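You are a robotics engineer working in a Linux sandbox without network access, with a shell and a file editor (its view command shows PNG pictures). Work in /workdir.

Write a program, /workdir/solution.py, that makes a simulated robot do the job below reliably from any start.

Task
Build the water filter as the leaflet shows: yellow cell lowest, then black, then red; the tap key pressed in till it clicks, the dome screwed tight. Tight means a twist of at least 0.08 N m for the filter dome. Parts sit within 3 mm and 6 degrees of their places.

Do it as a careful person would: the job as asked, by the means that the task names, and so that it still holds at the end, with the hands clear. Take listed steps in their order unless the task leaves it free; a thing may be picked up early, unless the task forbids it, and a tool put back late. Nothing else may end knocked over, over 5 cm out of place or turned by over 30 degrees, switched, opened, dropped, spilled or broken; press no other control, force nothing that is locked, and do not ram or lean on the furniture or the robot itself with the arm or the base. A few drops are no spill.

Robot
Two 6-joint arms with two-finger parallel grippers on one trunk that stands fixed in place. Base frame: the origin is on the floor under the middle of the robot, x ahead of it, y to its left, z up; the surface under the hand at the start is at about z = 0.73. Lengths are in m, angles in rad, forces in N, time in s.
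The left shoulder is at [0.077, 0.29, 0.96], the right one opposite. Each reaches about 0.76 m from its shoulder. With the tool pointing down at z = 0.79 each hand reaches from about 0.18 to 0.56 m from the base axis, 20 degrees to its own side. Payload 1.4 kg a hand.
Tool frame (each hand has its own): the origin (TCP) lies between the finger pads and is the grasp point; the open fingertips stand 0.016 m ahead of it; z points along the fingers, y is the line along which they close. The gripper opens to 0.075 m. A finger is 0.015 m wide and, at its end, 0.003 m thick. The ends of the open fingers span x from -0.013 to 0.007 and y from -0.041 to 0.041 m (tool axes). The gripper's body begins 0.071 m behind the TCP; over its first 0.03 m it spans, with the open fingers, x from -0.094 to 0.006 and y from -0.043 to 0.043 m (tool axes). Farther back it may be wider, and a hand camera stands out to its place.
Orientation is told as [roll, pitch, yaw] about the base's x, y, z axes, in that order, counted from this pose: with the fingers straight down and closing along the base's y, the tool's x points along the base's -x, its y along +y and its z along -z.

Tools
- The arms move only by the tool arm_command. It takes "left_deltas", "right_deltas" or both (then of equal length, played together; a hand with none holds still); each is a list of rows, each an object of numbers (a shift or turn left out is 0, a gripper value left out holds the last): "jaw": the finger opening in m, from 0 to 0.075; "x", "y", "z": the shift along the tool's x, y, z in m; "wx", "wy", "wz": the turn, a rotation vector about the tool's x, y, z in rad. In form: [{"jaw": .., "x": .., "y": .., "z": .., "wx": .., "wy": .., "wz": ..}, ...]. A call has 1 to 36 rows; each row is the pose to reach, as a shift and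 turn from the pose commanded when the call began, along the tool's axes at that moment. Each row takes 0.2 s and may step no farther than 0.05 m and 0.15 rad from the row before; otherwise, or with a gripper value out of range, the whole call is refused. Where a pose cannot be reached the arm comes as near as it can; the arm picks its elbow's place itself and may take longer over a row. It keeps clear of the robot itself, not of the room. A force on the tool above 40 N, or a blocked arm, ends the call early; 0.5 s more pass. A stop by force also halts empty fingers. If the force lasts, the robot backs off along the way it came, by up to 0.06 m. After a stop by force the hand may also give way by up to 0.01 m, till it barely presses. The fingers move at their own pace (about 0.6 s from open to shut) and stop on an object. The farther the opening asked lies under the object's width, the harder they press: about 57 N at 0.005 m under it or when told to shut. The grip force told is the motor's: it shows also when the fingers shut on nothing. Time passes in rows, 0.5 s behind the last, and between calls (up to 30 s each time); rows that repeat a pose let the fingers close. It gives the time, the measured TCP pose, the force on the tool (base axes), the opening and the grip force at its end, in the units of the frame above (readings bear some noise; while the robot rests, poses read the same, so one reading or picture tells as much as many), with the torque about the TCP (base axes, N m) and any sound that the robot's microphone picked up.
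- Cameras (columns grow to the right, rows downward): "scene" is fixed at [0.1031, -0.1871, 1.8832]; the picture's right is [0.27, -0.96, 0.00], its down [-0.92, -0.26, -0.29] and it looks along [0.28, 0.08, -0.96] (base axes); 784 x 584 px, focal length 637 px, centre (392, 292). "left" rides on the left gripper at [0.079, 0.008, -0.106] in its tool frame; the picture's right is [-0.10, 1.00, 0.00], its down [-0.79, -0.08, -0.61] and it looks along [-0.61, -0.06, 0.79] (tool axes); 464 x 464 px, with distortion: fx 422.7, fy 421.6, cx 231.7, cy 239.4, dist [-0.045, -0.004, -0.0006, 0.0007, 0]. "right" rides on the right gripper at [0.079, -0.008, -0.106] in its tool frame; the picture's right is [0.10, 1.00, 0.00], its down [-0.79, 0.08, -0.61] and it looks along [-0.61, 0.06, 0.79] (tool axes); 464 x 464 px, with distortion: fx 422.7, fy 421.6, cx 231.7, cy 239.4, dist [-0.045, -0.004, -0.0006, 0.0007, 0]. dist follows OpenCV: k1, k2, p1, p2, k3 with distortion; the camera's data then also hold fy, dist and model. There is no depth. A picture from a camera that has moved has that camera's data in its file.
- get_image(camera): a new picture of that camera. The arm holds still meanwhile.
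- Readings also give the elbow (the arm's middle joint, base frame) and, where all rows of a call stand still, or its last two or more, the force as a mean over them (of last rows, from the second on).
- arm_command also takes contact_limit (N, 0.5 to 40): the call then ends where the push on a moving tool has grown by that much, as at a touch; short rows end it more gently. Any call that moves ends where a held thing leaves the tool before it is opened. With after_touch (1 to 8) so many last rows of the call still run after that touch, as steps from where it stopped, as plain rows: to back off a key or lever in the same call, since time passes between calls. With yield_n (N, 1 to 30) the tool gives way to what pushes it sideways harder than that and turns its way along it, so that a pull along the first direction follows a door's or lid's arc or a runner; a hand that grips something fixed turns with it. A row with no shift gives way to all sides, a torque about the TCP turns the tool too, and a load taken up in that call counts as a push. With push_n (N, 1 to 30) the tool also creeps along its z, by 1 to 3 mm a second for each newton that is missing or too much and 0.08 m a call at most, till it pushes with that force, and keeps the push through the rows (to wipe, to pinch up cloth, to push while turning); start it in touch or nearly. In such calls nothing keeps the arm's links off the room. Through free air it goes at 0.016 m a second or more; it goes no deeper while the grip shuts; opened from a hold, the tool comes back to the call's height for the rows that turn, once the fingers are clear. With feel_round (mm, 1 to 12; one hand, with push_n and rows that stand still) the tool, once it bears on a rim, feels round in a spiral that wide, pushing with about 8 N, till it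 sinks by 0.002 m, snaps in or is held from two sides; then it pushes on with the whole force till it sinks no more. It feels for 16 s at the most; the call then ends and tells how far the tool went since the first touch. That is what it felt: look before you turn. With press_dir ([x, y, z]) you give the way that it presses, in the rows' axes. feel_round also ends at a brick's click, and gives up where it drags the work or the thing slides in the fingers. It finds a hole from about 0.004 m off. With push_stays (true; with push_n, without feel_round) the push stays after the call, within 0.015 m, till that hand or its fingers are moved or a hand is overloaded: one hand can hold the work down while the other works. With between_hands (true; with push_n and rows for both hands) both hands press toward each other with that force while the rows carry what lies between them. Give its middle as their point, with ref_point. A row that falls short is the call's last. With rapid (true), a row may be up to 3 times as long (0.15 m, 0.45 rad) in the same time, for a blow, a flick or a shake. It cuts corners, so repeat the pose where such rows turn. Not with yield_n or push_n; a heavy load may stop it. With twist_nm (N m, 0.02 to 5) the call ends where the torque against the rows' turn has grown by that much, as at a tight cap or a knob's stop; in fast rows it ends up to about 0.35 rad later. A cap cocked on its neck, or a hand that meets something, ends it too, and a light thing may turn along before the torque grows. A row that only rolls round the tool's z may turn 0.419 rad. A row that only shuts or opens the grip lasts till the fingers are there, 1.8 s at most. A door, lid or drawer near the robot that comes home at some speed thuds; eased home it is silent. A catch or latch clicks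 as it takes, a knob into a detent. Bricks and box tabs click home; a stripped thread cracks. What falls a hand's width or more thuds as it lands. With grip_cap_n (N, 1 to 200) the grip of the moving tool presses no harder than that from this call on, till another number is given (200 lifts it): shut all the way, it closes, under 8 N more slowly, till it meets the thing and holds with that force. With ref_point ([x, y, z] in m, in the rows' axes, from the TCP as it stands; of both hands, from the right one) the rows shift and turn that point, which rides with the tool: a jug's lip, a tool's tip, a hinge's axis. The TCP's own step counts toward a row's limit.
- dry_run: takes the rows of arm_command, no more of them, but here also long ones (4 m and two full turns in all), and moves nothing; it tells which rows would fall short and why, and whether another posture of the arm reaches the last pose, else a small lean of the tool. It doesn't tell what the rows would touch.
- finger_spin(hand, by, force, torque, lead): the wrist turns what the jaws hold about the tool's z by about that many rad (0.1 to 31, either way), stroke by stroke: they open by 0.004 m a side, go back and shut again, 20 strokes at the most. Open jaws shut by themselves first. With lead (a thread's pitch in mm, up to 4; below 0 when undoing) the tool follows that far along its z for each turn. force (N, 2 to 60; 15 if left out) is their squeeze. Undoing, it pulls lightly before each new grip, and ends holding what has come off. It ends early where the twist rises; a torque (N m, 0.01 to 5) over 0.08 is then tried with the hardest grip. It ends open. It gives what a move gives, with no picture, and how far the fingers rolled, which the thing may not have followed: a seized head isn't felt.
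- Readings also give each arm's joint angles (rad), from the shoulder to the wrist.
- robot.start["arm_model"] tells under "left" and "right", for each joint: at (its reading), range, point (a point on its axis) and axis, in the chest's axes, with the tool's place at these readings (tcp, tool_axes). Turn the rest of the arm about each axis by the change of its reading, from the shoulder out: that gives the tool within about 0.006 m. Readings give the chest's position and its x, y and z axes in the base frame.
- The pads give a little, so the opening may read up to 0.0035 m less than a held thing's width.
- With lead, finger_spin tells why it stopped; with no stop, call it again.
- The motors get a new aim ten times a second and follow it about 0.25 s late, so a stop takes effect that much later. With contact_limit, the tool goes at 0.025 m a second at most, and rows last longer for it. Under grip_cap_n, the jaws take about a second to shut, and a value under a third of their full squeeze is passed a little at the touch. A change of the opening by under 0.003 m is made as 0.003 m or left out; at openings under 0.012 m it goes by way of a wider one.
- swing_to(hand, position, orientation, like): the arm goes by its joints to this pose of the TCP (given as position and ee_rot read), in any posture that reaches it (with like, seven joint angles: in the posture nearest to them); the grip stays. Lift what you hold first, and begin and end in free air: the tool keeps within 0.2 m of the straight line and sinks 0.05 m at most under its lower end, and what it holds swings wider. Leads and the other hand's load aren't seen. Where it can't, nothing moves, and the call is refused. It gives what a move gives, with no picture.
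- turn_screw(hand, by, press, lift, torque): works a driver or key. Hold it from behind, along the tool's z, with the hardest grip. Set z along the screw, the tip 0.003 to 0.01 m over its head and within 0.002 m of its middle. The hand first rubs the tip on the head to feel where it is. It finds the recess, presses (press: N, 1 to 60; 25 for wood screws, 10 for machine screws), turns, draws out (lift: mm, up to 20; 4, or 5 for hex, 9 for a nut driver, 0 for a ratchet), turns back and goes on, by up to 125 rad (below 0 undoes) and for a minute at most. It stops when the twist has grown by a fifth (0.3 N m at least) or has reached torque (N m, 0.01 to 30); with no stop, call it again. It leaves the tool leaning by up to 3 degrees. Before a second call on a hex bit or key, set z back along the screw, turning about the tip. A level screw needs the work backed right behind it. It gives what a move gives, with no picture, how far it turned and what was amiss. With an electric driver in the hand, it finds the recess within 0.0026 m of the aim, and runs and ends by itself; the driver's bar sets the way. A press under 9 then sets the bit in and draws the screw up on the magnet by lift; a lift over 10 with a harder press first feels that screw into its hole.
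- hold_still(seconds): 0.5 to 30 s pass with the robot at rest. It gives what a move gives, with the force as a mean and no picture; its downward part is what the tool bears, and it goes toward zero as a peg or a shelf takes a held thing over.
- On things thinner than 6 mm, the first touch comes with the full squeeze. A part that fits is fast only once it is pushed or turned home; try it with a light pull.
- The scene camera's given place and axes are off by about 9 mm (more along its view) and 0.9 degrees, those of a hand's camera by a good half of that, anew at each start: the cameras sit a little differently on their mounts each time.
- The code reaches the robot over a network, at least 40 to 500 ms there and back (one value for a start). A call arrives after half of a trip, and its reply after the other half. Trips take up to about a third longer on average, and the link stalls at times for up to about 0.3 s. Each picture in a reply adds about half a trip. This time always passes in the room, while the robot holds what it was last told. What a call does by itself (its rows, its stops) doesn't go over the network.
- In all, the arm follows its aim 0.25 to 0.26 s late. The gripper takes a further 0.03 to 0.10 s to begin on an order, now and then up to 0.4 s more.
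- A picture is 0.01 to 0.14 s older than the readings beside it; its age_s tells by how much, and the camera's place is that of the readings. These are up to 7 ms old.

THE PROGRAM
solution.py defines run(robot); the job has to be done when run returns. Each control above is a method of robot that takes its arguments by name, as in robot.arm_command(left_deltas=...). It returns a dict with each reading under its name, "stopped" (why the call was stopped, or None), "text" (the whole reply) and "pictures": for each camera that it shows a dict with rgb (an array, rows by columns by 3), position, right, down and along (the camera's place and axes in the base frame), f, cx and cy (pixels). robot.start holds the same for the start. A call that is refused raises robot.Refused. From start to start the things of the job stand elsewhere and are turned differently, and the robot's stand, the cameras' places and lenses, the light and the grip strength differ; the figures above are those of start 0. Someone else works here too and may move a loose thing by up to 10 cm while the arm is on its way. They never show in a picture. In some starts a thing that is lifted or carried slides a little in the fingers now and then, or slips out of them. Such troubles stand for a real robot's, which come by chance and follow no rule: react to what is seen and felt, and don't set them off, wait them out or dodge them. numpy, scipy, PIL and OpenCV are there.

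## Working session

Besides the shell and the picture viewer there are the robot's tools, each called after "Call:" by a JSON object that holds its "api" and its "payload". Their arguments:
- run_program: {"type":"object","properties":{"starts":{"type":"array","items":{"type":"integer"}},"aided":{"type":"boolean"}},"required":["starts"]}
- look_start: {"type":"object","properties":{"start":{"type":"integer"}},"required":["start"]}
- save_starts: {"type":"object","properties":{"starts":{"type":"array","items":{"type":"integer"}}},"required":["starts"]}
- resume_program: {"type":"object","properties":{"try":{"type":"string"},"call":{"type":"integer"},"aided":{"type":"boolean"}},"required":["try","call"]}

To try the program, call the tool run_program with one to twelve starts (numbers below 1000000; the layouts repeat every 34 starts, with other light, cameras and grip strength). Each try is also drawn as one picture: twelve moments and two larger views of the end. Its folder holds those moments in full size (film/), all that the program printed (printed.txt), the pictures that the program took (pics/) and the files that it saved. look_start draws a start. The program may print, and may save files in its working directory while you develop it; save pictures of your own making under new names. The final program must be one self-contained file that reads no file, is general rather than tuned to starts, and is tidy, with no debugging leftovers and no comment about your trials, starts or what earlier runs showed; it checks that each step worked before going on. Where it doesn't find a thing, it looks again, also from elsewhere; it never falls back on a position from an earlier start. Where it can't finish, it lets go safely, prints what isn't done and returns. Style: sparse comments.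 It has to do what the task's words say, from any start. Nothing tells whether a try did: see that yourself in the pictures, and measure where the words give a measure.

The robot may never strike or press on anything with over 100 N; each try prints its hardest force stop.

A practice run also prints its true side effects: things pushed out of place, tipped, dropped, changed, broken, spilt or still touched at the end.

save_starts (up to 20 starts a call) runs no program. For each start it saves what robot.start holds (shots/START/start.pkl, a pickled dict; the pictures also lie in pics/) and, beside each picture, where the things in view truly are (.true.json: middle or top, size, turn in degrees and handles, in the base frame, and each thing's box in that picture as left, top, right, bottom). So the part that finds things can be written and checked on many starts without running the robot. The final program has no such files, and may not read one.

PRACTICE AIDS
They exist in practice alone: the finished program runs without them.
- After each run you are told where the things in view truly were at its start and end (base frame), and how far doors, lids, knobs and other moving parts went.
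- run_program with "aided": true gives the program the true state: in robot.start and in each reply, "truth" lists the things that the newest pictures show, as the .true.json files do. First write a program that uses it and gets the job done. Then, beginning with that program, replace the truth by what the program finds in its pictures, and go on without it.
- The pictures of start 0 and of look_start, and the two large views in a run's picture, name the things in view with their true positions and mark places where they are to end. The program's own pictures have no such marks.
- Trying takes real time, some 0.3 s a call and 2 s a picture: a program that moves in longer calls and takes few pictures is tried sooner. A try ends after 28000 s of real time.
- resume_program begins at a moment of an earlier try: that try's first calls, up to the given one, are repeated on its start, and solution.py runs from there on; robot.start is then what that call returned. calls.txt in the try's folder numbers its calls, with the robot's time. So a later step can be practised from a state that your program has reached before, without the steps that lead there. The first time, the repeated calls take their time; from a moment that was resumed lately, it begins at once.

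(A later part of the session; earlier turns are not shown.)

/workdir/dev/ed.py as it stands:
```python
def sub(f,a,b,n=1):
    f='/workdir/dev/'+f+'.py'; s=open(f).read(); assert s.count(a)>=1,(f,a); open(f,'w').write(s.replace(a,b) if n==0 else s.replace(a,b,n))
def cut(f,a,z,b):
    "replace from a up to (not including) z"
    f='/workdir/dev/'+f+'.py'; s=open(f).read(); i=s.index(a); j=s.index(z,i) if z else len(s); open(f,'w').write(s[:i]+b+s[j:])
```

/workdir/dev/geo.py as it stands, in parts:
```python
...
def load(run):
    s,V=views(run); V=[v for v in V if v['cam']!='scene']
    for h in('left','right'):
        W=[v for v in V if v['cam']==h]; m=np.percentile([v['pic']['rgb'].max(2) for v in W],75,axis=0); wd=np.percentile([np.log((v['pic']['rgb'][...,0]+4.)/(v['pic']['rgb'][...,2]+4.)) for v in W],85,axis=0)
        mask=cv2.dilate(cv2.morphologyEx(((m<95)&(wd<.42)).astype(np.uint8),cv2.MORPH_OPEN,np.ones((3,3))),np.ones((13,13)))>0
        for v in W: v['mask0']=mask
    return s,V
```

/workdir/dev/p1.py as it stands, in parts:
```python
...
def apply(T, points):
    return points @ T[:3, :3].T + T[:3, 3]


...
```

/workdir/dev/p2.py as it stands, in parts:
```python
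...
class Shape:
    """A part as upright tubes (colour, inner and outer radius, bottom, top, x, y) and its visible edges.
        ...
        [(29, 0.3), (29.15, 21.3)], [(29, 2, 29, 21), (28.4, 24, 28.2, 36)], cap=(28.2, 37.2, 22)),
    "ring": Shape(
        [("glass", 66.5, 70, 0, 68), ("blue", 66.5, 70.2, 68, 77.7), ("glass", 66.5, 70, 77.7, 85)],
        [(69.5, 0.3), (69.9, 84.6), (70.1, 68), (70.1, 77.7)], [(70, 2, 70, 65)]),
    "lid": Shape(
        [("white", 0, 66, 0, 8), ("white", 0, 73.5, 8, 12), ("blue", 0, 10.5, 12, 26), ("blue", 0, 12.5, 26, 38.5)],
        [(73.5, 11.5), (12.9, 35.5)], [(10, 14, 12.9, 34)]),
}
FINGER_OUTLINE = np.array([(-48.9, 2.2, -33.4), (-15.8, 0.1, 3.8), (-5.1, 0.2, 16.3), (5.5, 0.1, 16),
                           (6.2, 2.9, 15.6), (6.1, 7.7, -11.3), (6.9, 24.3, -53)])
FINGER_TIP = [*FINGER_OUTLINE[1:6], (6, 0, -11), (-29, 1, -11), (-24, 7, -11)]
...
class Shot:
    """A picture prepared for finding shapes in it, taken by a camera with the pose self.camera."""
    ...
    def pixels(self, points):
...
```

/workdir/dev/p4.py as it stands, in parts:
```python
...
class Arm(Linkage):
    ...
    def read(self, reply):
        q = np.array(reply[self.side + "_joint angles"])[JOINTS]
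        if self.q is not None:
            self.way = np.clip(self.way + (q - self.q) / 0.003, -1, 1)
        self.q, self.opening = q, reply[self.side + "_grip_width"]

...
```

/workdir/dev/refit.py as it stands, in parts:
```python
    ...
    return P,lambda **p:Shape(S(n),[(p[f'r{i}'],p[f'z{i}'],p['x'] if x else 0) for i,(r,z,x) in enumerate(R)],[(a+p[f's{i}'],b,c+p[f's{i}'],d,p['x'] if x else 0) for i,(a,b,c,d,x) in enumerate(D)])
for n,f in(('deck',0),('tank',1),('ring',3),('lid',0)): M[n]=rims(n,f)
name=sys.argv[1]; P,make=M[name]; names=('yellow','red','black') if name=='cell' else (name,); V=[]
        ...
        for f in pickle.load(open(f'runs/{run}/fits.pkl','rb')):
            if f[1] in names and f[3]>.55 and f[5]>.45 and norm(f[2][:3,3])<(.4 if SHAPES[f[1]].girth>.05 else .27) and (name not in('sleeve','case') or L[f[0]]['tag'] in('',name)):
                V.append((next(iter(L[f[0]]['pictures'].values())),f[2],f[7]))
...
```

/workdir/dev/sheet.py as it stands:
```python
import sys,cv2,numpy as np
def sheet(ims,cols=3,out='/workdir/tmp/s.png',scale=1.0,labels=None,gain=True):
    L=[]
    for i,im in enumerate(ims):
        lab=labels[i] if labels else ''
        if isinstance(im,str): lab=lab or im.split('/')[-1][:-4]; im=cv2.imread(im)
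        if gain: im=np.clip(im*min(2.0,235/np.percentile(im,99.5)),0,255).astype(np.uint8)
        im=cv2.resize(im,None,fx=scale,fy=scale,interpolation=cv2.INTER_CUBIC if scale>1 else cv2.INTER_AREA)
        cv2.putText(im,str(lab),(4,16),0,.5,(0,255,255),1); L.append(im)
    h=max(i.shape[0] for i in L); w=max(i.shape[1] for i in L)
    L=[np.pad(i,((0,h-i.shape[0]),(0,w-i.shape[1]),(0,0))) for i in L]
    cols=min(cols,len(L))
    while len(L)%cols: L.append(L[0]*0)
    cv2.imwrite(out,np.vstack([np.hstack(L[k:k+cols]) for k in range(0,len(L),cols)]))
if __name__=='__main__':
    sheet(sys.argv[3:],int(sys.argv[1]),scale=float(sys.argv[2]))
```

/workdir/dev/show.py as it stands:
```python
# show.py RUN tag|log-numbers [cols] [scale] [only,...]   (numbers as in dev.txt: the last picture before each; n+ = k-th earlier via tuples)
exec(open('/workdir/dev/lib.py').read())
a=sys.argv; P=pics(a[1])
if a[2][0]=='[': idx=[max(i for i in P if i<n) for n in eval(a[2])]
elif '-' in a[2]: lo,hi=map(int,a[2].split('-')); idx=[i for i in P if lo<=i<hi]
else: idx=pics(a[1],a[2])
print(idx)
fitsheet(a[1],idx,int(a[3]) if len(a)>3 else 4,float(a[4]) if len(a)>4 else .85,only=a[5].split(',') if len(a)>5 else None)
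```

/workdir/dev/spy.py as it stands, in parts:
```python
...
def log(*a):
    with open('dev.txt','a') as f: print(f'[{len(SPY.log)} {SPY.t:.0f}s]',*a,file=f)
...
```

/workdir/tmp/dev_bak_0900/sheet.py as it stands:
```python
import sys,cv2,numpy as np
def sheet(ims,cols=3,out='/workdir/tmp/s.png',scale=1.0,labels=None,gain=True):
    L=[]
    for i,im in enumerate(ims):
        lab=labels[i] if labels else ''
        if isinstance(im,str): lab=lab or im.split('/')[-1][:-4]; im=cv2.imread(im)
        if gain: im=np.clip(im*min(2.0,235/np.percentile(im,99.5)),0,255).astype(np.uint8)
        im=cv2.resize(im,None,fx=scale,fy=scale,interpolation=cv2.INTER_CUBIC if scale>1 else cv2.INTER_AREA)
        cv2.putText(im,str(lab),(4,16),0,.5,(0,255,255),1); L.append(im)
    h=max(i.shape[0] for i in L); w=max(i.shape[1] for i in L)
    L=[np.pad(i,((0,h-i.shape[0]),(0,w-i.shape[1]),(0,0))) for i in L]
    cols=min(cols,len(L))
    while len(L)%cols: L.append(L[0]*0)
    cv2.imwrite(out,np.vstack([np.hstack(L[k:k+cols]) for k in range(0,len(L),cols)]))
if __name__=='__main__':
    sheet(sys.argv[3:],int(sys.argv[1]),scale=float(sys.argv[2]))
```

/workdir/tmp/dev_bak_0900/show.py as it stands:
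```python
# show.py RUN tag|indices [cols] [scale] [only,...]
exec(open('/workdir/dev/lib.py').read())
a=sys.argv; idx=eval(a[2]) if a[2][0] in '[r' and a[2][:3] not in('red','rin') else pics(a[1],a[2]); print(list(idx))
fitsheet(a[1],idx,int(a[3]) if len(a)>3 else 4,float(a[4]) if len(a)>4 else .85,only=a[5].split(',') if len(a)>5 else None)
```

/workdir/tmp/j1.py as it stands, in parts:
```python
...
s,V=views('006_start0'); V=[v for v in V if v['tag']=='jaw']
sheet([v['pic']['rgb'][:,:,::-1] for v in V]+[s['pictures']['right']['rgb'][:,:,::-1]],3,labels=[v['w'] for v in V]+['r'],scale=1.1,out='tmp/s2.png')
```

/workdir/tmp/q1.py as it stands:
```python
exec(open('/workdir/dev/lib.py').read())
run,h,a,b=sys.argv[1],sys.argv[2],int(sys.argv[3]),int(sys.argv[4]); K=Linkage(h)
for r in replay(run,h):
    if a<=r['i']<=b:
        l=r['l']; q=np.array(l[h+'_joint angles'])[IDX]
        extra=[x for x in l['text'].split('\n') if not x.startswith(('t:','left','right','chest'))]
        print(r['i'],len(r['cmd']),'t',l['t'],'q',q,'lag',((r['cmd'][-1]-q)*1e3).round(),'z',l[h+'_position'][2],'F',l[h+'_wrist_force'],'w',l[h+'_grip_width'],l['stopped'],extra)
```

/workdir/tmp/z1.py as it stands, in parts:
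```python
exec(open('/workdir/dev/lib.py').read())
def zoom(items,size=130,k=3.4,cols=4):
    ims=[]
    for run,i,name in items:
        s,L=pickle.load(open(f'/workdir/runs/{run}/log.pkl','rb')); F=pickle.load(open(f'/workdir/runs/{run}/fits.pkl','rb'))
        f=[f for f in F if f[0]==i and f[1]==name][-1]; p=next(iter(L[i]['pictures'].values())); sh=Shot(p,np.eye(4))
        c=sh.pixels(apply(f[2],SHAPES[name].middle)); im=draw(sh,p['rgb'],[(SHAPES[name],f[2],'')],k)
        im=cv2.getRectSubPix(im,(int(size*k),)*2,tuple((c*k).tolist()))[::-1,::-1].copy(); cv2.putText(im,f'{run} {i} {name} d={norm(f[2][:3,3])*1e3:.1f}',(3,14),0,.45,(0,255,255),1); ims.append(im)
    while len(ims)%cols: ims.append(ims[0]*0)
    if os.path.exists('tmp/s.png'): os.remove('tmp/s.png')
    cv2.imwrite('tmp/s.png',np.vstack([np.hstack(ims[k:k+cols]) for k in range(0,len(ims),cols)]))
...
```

View /workdir/tmp/s1.png

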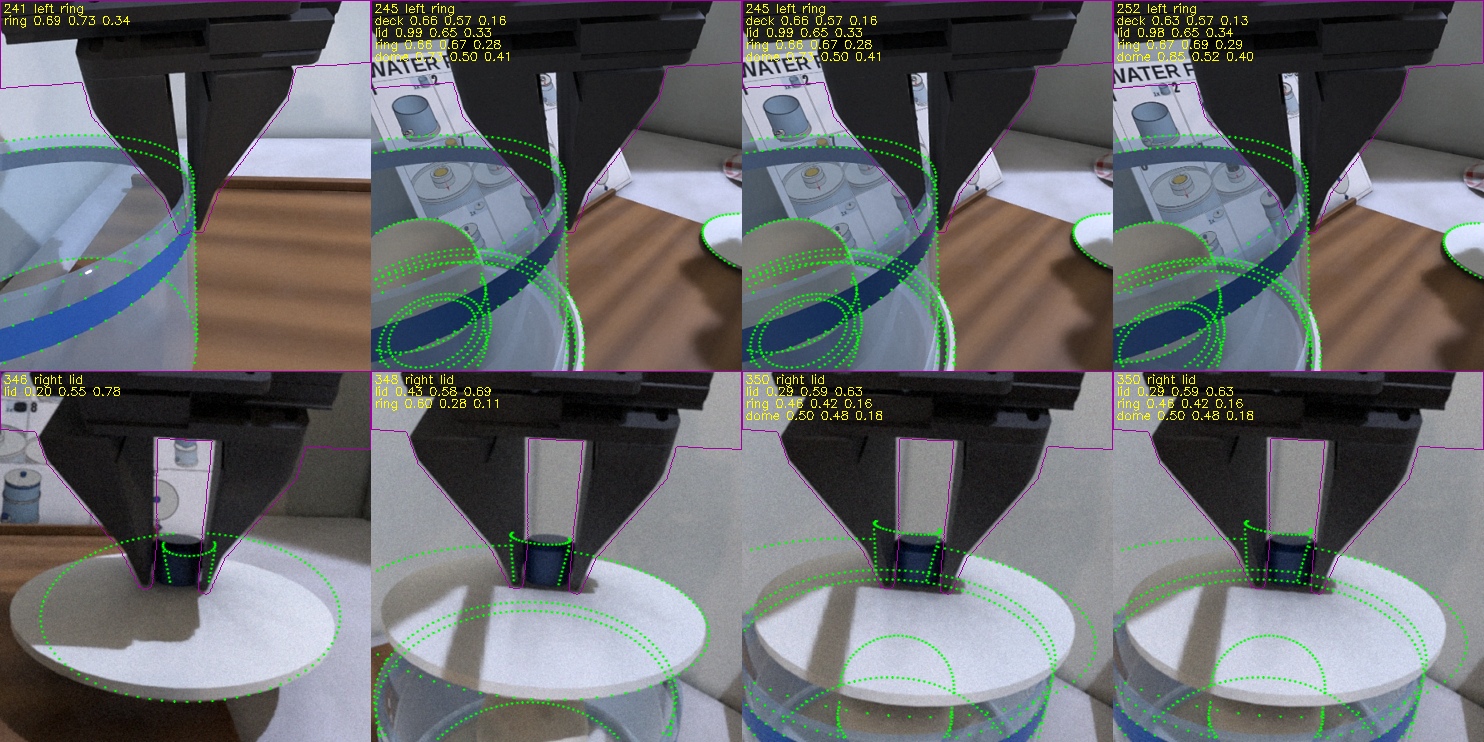

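```bash
cd /workdir && cat tmp/z1.py | head -20; python tmp/q1.py 011_start12 right 339 346 | cut -c1-200; python - <<'E'
exec(open('/workdir/dev/lib.py').read())
ims=[]
for run,lo,hi in(('011_start12',338,348),('011_start12',400,410),('011_start14',288,296)):
    s,L=pickle.load(open(f'runs/{run}/log.pkl','rb')); F=pickle.load(open(f'runs/{run}/fits.pkl','rb'))
    for f in F:
        if lo<=f[0]<hi and f[1]=='lid':
            cam,p=next(iter(L[f[0]]['pictures'].items()))
            if cam=='scene': continue
            sh=Shot(p,np.eye(4)); c=sh.pixels(apply(f[2],Z*.025)).astype(int); im=cv2.getRectSubPix(p['rgb'],(120,120),tuple(map(float,c)))
            im=(255*(im/255.)**.55).astype(np.uint8)[::-1,::-1,::-1]; im=cv2.resize(im,None,fx=3,fy=3,interpolation=cv2.INTER_CUBIC); cv2.putText(im,str(f[0]),(3,14),0,.5,(0,255,255)); ims.append(im)
ims=ims[:8]
while len(ims)%4: ims.append(ims[0]*0)
cv2.imwrite('tmp/s2.png',np.vstack([np.hstack(ims[k:k+4]) for k in range(0,len(ims),4)]))
E
```

```text
exec(open('/workdir/dev/lib.py').read())
def zoom(items,size=130,k=3.4,cols=4):
    ims=[]
    for run,i,name in items:
        s,L=pickle.load(open(f'/workdir/runs/{run}/log.pkl','rb')); F=pickle.load(open(f'/workdir/runs/{run}/fits.pkl','rb'))
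        f=[f for f in F if f[0]==i and f[1]==name][-1]; p=next(iter(L[i]['pictures'].values())); sh=Shot(p,np.eye(4))
        c=sh.pixels(apply(f[2],SHAPES[name].middle)); im=draw(sh,p['rgb'],[(SHAPES[name],f[2],'')],k)
        im=cv2.getRectSubPix(im,(int(size*k),)*2,tuple((c*k).tolist()))[::-1,::-1].copy(); cv2.putText(im,f'{run} {i} {name} d={norm(f[2][:3,3])*1e3:.1f}',(3,14),0,.45,(0,255,255),1); ims.append(im)
    while len(ims)%cols: ims.append(ims[0]*0)
    if os.path.exists('tmp/s.png'): os.remove('tmp/s.png')
    cv2.imwrite('tmp/s.png',np.vstack([np.hstack(ims[k:k+cols]) for k in range(0,len(ims),cols)]))
if __name__=='__main__':
    a=pics('010_start0','yellow'); b=pics('010_start0','red'); print(a,b)
    zoom([('010_start0',i,'yellow') for i in a[:4]]+[('010_start0',i,'red') for i in b[:4]])
340 7 t 567.5 q [-0.168  0.307  2.538 -0.34   1.628  0.058] lag [-2.  9. 14. -9. -6.  7.] z 0.776 F [-0.5, 0.3, 2.3] w 0.0485 None []
341 5 t 569.1 q [-0.159  0.305  2.548 -0.353  1.639  0.059] lag [ 1. 11. 15. -6. -1.  7.] z 0.7752 F [-0.7, -0.2, 2.6] w 0.0485 None []
342 5 t 570.7 q [-0.159  0.302  2.555 -0.361  1.63   0.065] lag [ 3. 15. 15. -6. -5.  3.] z 0.7755 F [-0.4, -0.3, 2.1] w 0.0485 None []
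343 5 t 572.3 q [-0.164  0.305  2.56  -0.377  1.639  0.058] lag [-4. 14. 15.  3. -1. -3.] z 0.7748 F [0.3, 1.2, 2.1] w 0.0485 None []
344 5 t 573.9 q [-0.164  0.305  2.557 -0.379  1.641  0.056] lag [-2.  0.  3. -0. -3.  1.] z 0.776 F [-0.8, -0.6, -0.7] w 0.0238 None []
345 3 t 575.1 q [-0.157  0.187  2.541 -0.208  1.632  0.066] lag [ -0. -15.  -7.   5.  -8.   1.] z 0.7986 F [0.6, -0.6, -1.4] w 0.0238 None []
```

View /workdir/tmp/s2.png

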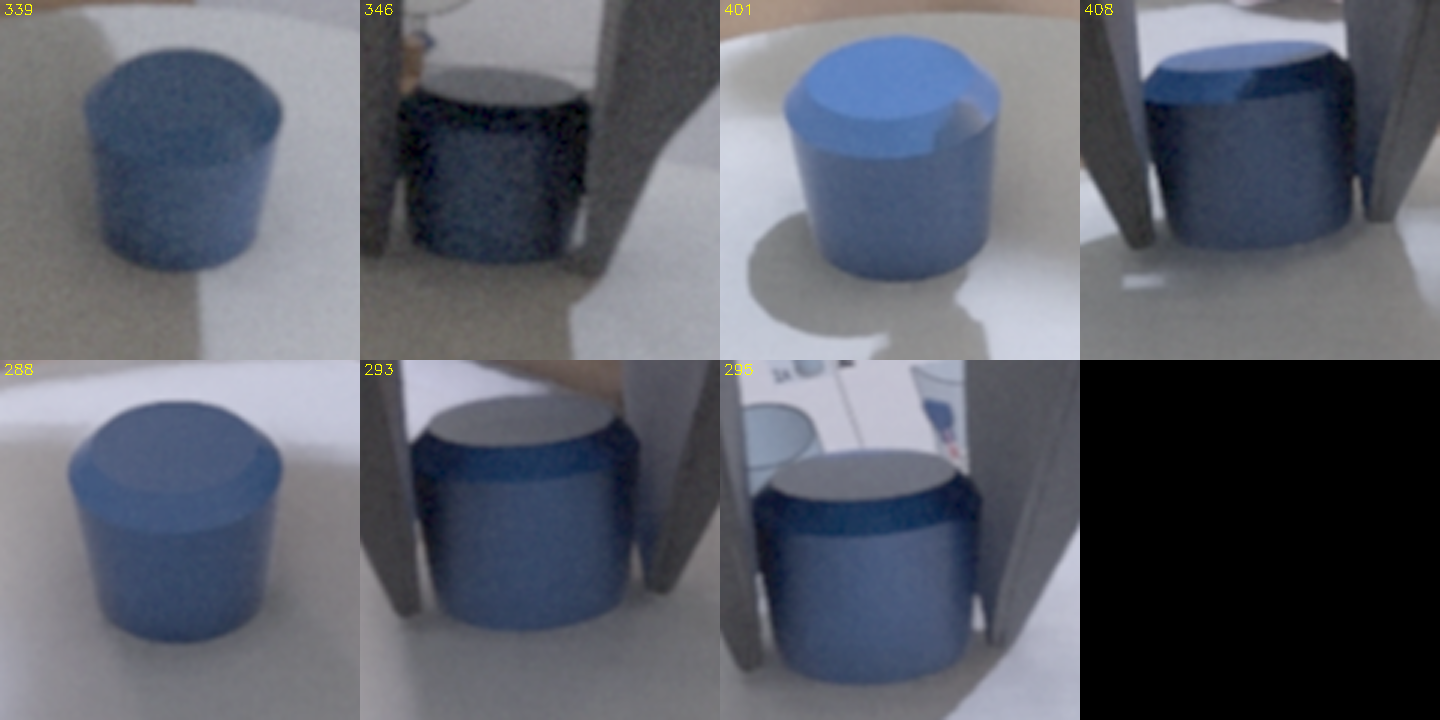

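```bash
cd /workdir && python - <<'E'
exec(open('/workdir/dev/lib.py').read())
ims=[]
for run,ii in(('011_start12',(237,241,288,335)),('011_start14',(272,284))):
    s,L=pickle.load(open(f'runs/{run}/log.pkl','rb')); P=[i for i,l in enumerate(L) if l.get('pictures')]
    for i in ii:
        i=min(P,key=lambda j:abs(j-i)+9*('scene' in L[j]['pictures'])); cam,p=next(iter(L[i]['pictures'].items())); im=p['rgb']
        im=(255*(im/255.)**.7).astype(np.uint8)[::-1,::-1,::-1]; im=cv2.resize(im,None,fx=1.15,fy=1.15,interpolation=cv2.INTER_CUBIC); cv2.putText(im,str(i),(3,14),0,.5,(0,255,255)); ims.append(im)
cv2.imwrite('tmp/s2.png',np.vstack([np.hstack(ims[k:k+3]) for k in range(0,len(ims),3)]))
E
```

```text
(no output)
```

View /workdir/tmp/s2.png

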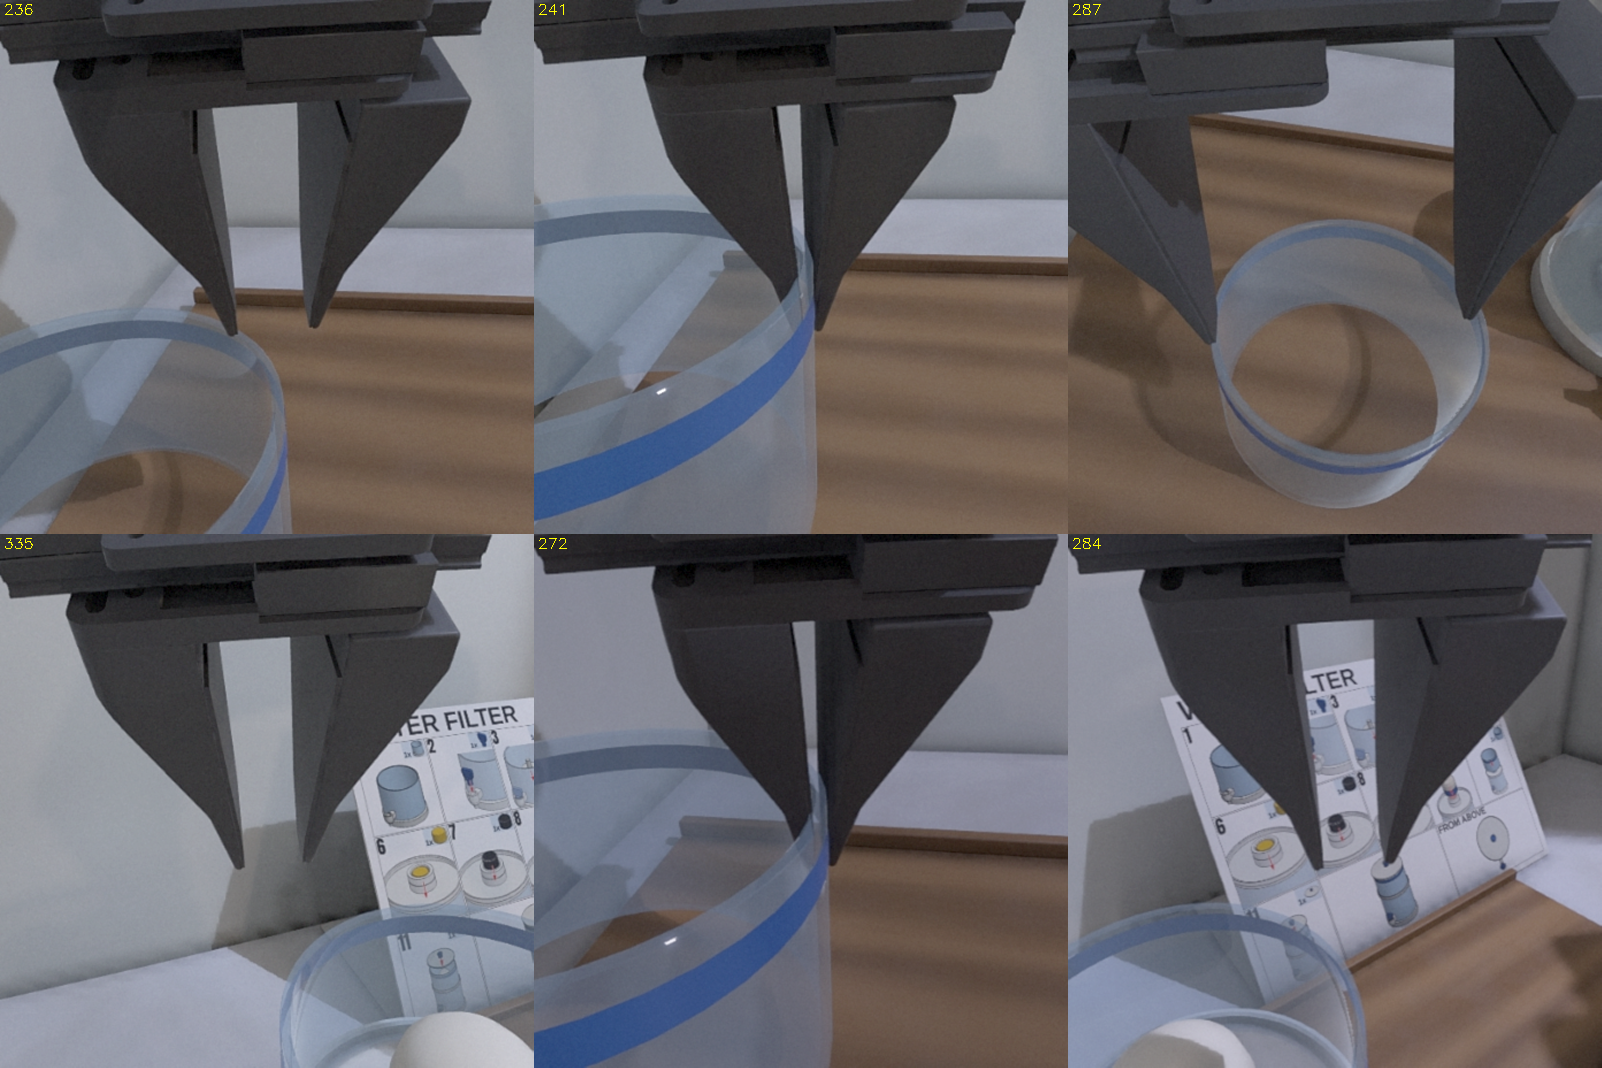

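```bash
cd /workdir && python - <<'E'
exec(open('/workdir/dev/ed.py').read())
cut('p2','    "ring": Shape(','}\nFINGER_OUTLINE','''    "ring": Shape(
        [("glass", 66.5, 70, 0, 85), ("blue", 69.9, 70.3, 68, 77.7)],
        [(70, 0.3), (66.5, 0.3), (70, 84.8), (66.5, 84.8), (70.3, 68), (70.3, 77.7)], [(70, 2, 70, 65)]),
    "lid": Shape(
        [("white", 0, 66, 0, 8), ("white", 0, 73.5, 8, 11.5), ("white", 0, 48, 11.5, 15), ("white", 0, 22, 15, 18.5),
         ("blue", 0, 11.3, 18.5, 28), ("blue", 0, 12.5, 28, 36), ("blue", 0, 10.5, 36, 39)],
        [(73.5, 11.5), (73.5, 8.2), (11.2, 19), (12.9, 35.5), (10, 39)], [(11.3, 20, 12.9, 34)]),
''')
sub('refit',"('ring',3)","('ring',5)")
sub('refit',"if f[1] in names and f[3]>.55 and f[5]>.45 and","if f[1] in names and f[3]>.55 and f[5]>(.45 if name!='ring' else .3) and")
E
python dev/refit.py ring 011 010; python dev/refit.py lid 011 010
```

```text
ring 40 res 0.492 ring 40 res 0.304 r0=69.12 z0=-1.43 r1=66.71 z1=0.07 r2=70.03 z2=84.50 r3=66.90 z3=84.76 r4=70.19 z4=67.98 r5=70.26 z5=77.70 s0=-0.01 | depth change 0.6
lid 40 res 0.310 lid 40 res 0.189 r0=73.50 z0=11.50 r1=73.35 z1=7.30 r2=10.80 z2=18.49 r3=12.90 z3=35.61 r4=9.98 z4=38.64 s0=-0.43 | depth change 0.0
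```

```bash
cd /workdir && python dev/show.py 011_start26 "[236,241,244,249,253,259,283,292]" 4 .8 dome,sleeve,deck,tank
```

```text
[234, 236, 243, 248, 252, 256, 276, 283]
```

View /workdir/tmp/s.png

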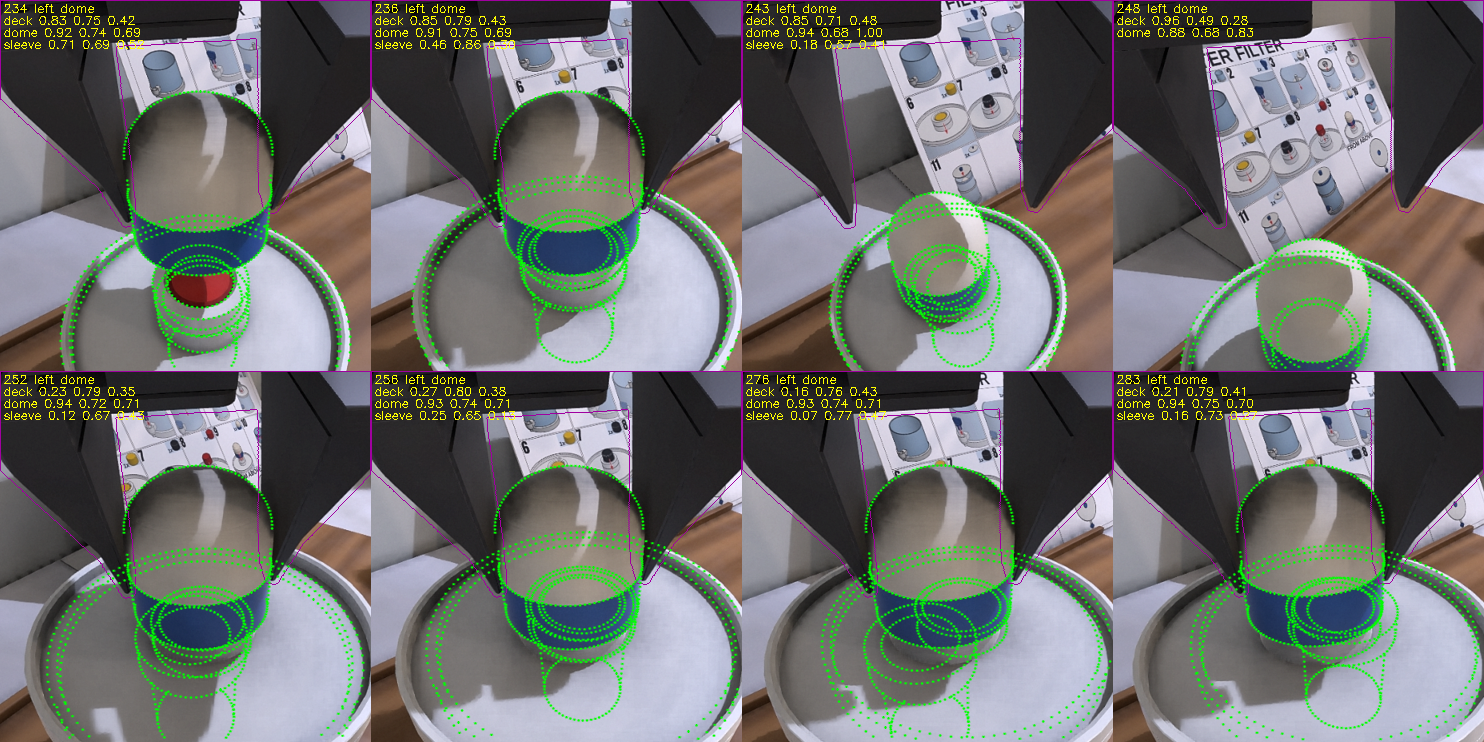

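```bash
cd /workdir && sed -n '/== red/,/== screw/p' runs/011_start3/dev.txt | cut -c1-150 | grep -v "gauge 1  " | tail -6; python dev/show.py 011_start3 "[204,206,211,257,259,460,462,468]" 4 .8 dome,sleeve,deck,tank; python - <<'E'
exec(open('/workdir/dev/lib.py').read())
s,L=pickle.load(open('runs/011_start3/log.pkl','rb')); F=pickle.load(open('runs/011_start3/fits.pkl','rb'))
for i in sorted({f[0] for f in F if 170<f[0]<260 or 455<f[0]<470}):
    d={f[1]:(f[6]@f[2],f[3],f[5]) for f in F if f[0]==i}
    if 'deck' in d and 'sleeve' in d: print(i,next(iter(L[i]['pictures'])),*['%s %s %.2f/%.2f'%(n,((d[n][0][:3,3]-[.48,0,.742])*1e3).round(1),*d[n][1:]) for n in('deck','sleeve','dome') if n in d and d[n][0][2,3]>.8])
E
```

```text
[444 836s]  put down dome [ 0.399 -0.222  0.771] tilt 0.01
[450 853s]  inspect dome [ 0.398 -0.221  0.771] True ('tilt 0', array([ -84.2, -227.6,  -33.6])) ([-85, -228, -33], 0, -158.0)
[455 863s]  pick dome right awk 0.50 w 57.0/57.0 [ 0.3  0.  -3. ]
[465 880s]  enter lean 0 depth 13.7 short -1.2 [-1.6 -0.  -5.3 11. ]
[468 883s]  check dome [ 0.2 -0.3 -0.3  7.9 -1.2] true ([-1, 0, 110], 0, -141.0)
[468 883s] == screw
[202, 204, 209, 255, 255, 459, 459, 467]
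176 scene deck [  1.1   5.4 117.2] 0.69/0.89 sleeve [ 0.8  5.7 90.8] 0.84/0.73
185 right deck [  1.8   4.4 116.6] 0.77/0.39 sleeve [ 2.   4.6 91. ] 0.77/0.65
187 right deck [  1.6   5.3 117. ] 0.68/0.43 sleeve [ 2.   5.8 91.5] 0.69/0.48
192 right deck [  2.    5.2 116.5] 0.85/0.34 sleeve [ 2.   5.6 91.2] 0.80/0.61
194 scene deck [  1.1   5.3 117.1] 0.68/0.89 sleeve [ 1.9  5.8 91.1] 0.84/0.75
202 right deck [  2.6   4.3 117.9] 0.83/0.37 sleeve [ 1.9  4.1 93. ] 0.73/0.63 dome [  0.4   0.8 198.5] 0.95/0.69
204 right deck [  1.2   5.6 118.1] 0.79/0.38 sleeve [-2.4  2.5 86.6] 0.37/0.44 dome [  1.3   2.6 165.6] 0.96/0.69
209 right deck [  1.5   5.2 117.1] 0.82/0.40 sleeve [-4.6 -2.1 88.5] 0.47/0.35 dome [ -8.8  -3.1 166.6] 0.95/0.69
214 right deck [  2.7   6.3 118.3] 0.86/0.37 sleeve [-3.4 -1.1 88.8] 0.62/0.25 dome [ -7.9  -5.  165. ] 0.95/0.69
221 right deck [  2.   7. 117.] 0.86/0.38 sleeve [-5.4 -1.8 90.1] 0.57/0.32 dome [ -8.7  -3.1 167. ] 0.95/0.69
228 right deck [  2.1   6.9 117.2] 0.83/0.37 sleeve [-4.6 -1.  89. ] 0.46/0.35 dome [ -7.8  -1.3 167.1] 0.95/0.69
241 scene deck [  2.2   6.4 117.6] 0.70/0.93 sleeve [ 1.9  5.7 90.7] 0.90/0.65
253 right deck [  2.7   6.6 117.1] 0.86/0.30 sleeve [ 1.7  6.1 92.5] 0.72/0.50 dome [ -9.2  -3.2 197.8] 0.94/0.70
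255 right deck [  2.2   6.6 117.4] 0.81/0.37 sleeve [-1.6  3.2 85.3] 0.48/0.40 dome [ -1.    3.2 164.4] 0.95/0.70
457 right deck [  2.9   6.9 117.2] 0.87/0.35 sleeve [ 2.1  6.5 92.8] 0.71/0.50 dome [ -7.1  -1.9 197. ] 0.94/0.70
459 right deck [  3.2   6.6 117.4] 0.82/0.35 sleeve [ 2.   1.5 90.3] 0.10/0.22 dome [  0.2   2.1 162.5] 0.95/0.70
467 right deck [  2.2   5.  116.9] 0.85/0.27 sleeve [-15.9   5.2  89.6] 0.20/0.17 dome [  1.9   5.3 142. ] 0.70/0.87
```

View /workdir/tmp/s.png

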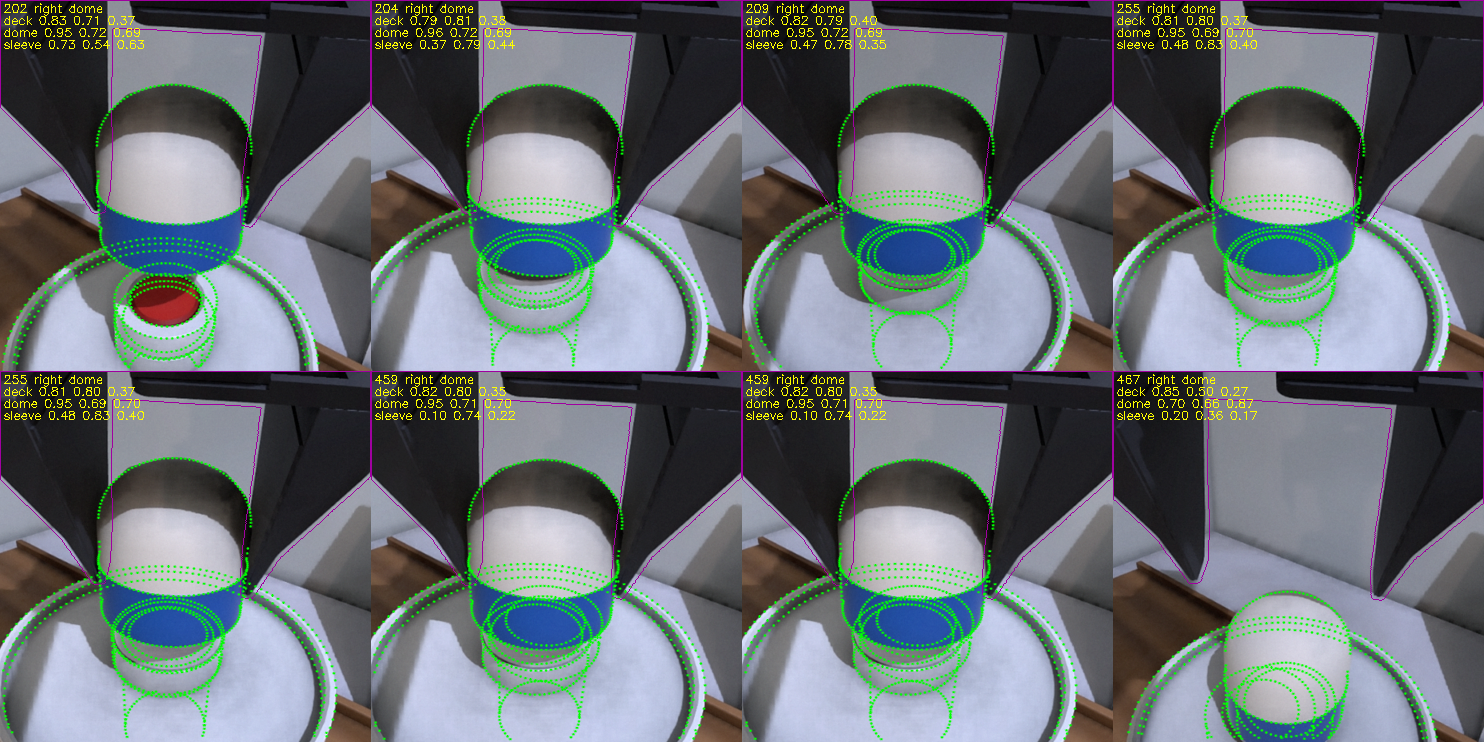

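```bash
cd /workdir; ls; ls dev runs | head -100; wc -l dev/p*.py
```

```text
dev
pics
runs
shots
solution.py
start0
tmp
dev:
base0.py
build.py
e1.py
e2.py
e3.py
ed.py
errm.py
fake.py
geo.py
lib.py
off.py
p1.py
p2.py
p3.py
p4.py
p5.py
p6.py
p7.py
refit.py
sheet.py
show.py
spy.py
x1.py
x2.py
x3.py
x4.py
x5.py

runs:
003_start0
004_start0
004_start27
004_start9
005_start0
005_start21
005_start28
005_start7
006_start0
007_start0
008_start0
008_start7
009_start0
009_start21
009_start7
010_start0
010_start21
010_start7
011_start0
011_start12
011_start14
011_start18
011_start26
011_start3
011_start4
011_start9
  227 dev/p1.py
  406 dev/p2.py
  258 dev/p3.py
  240 dev/p4.py
  158 dev/p5.py
  224 dev/p6.py
  270 dev/p7.py
 1783 total
```

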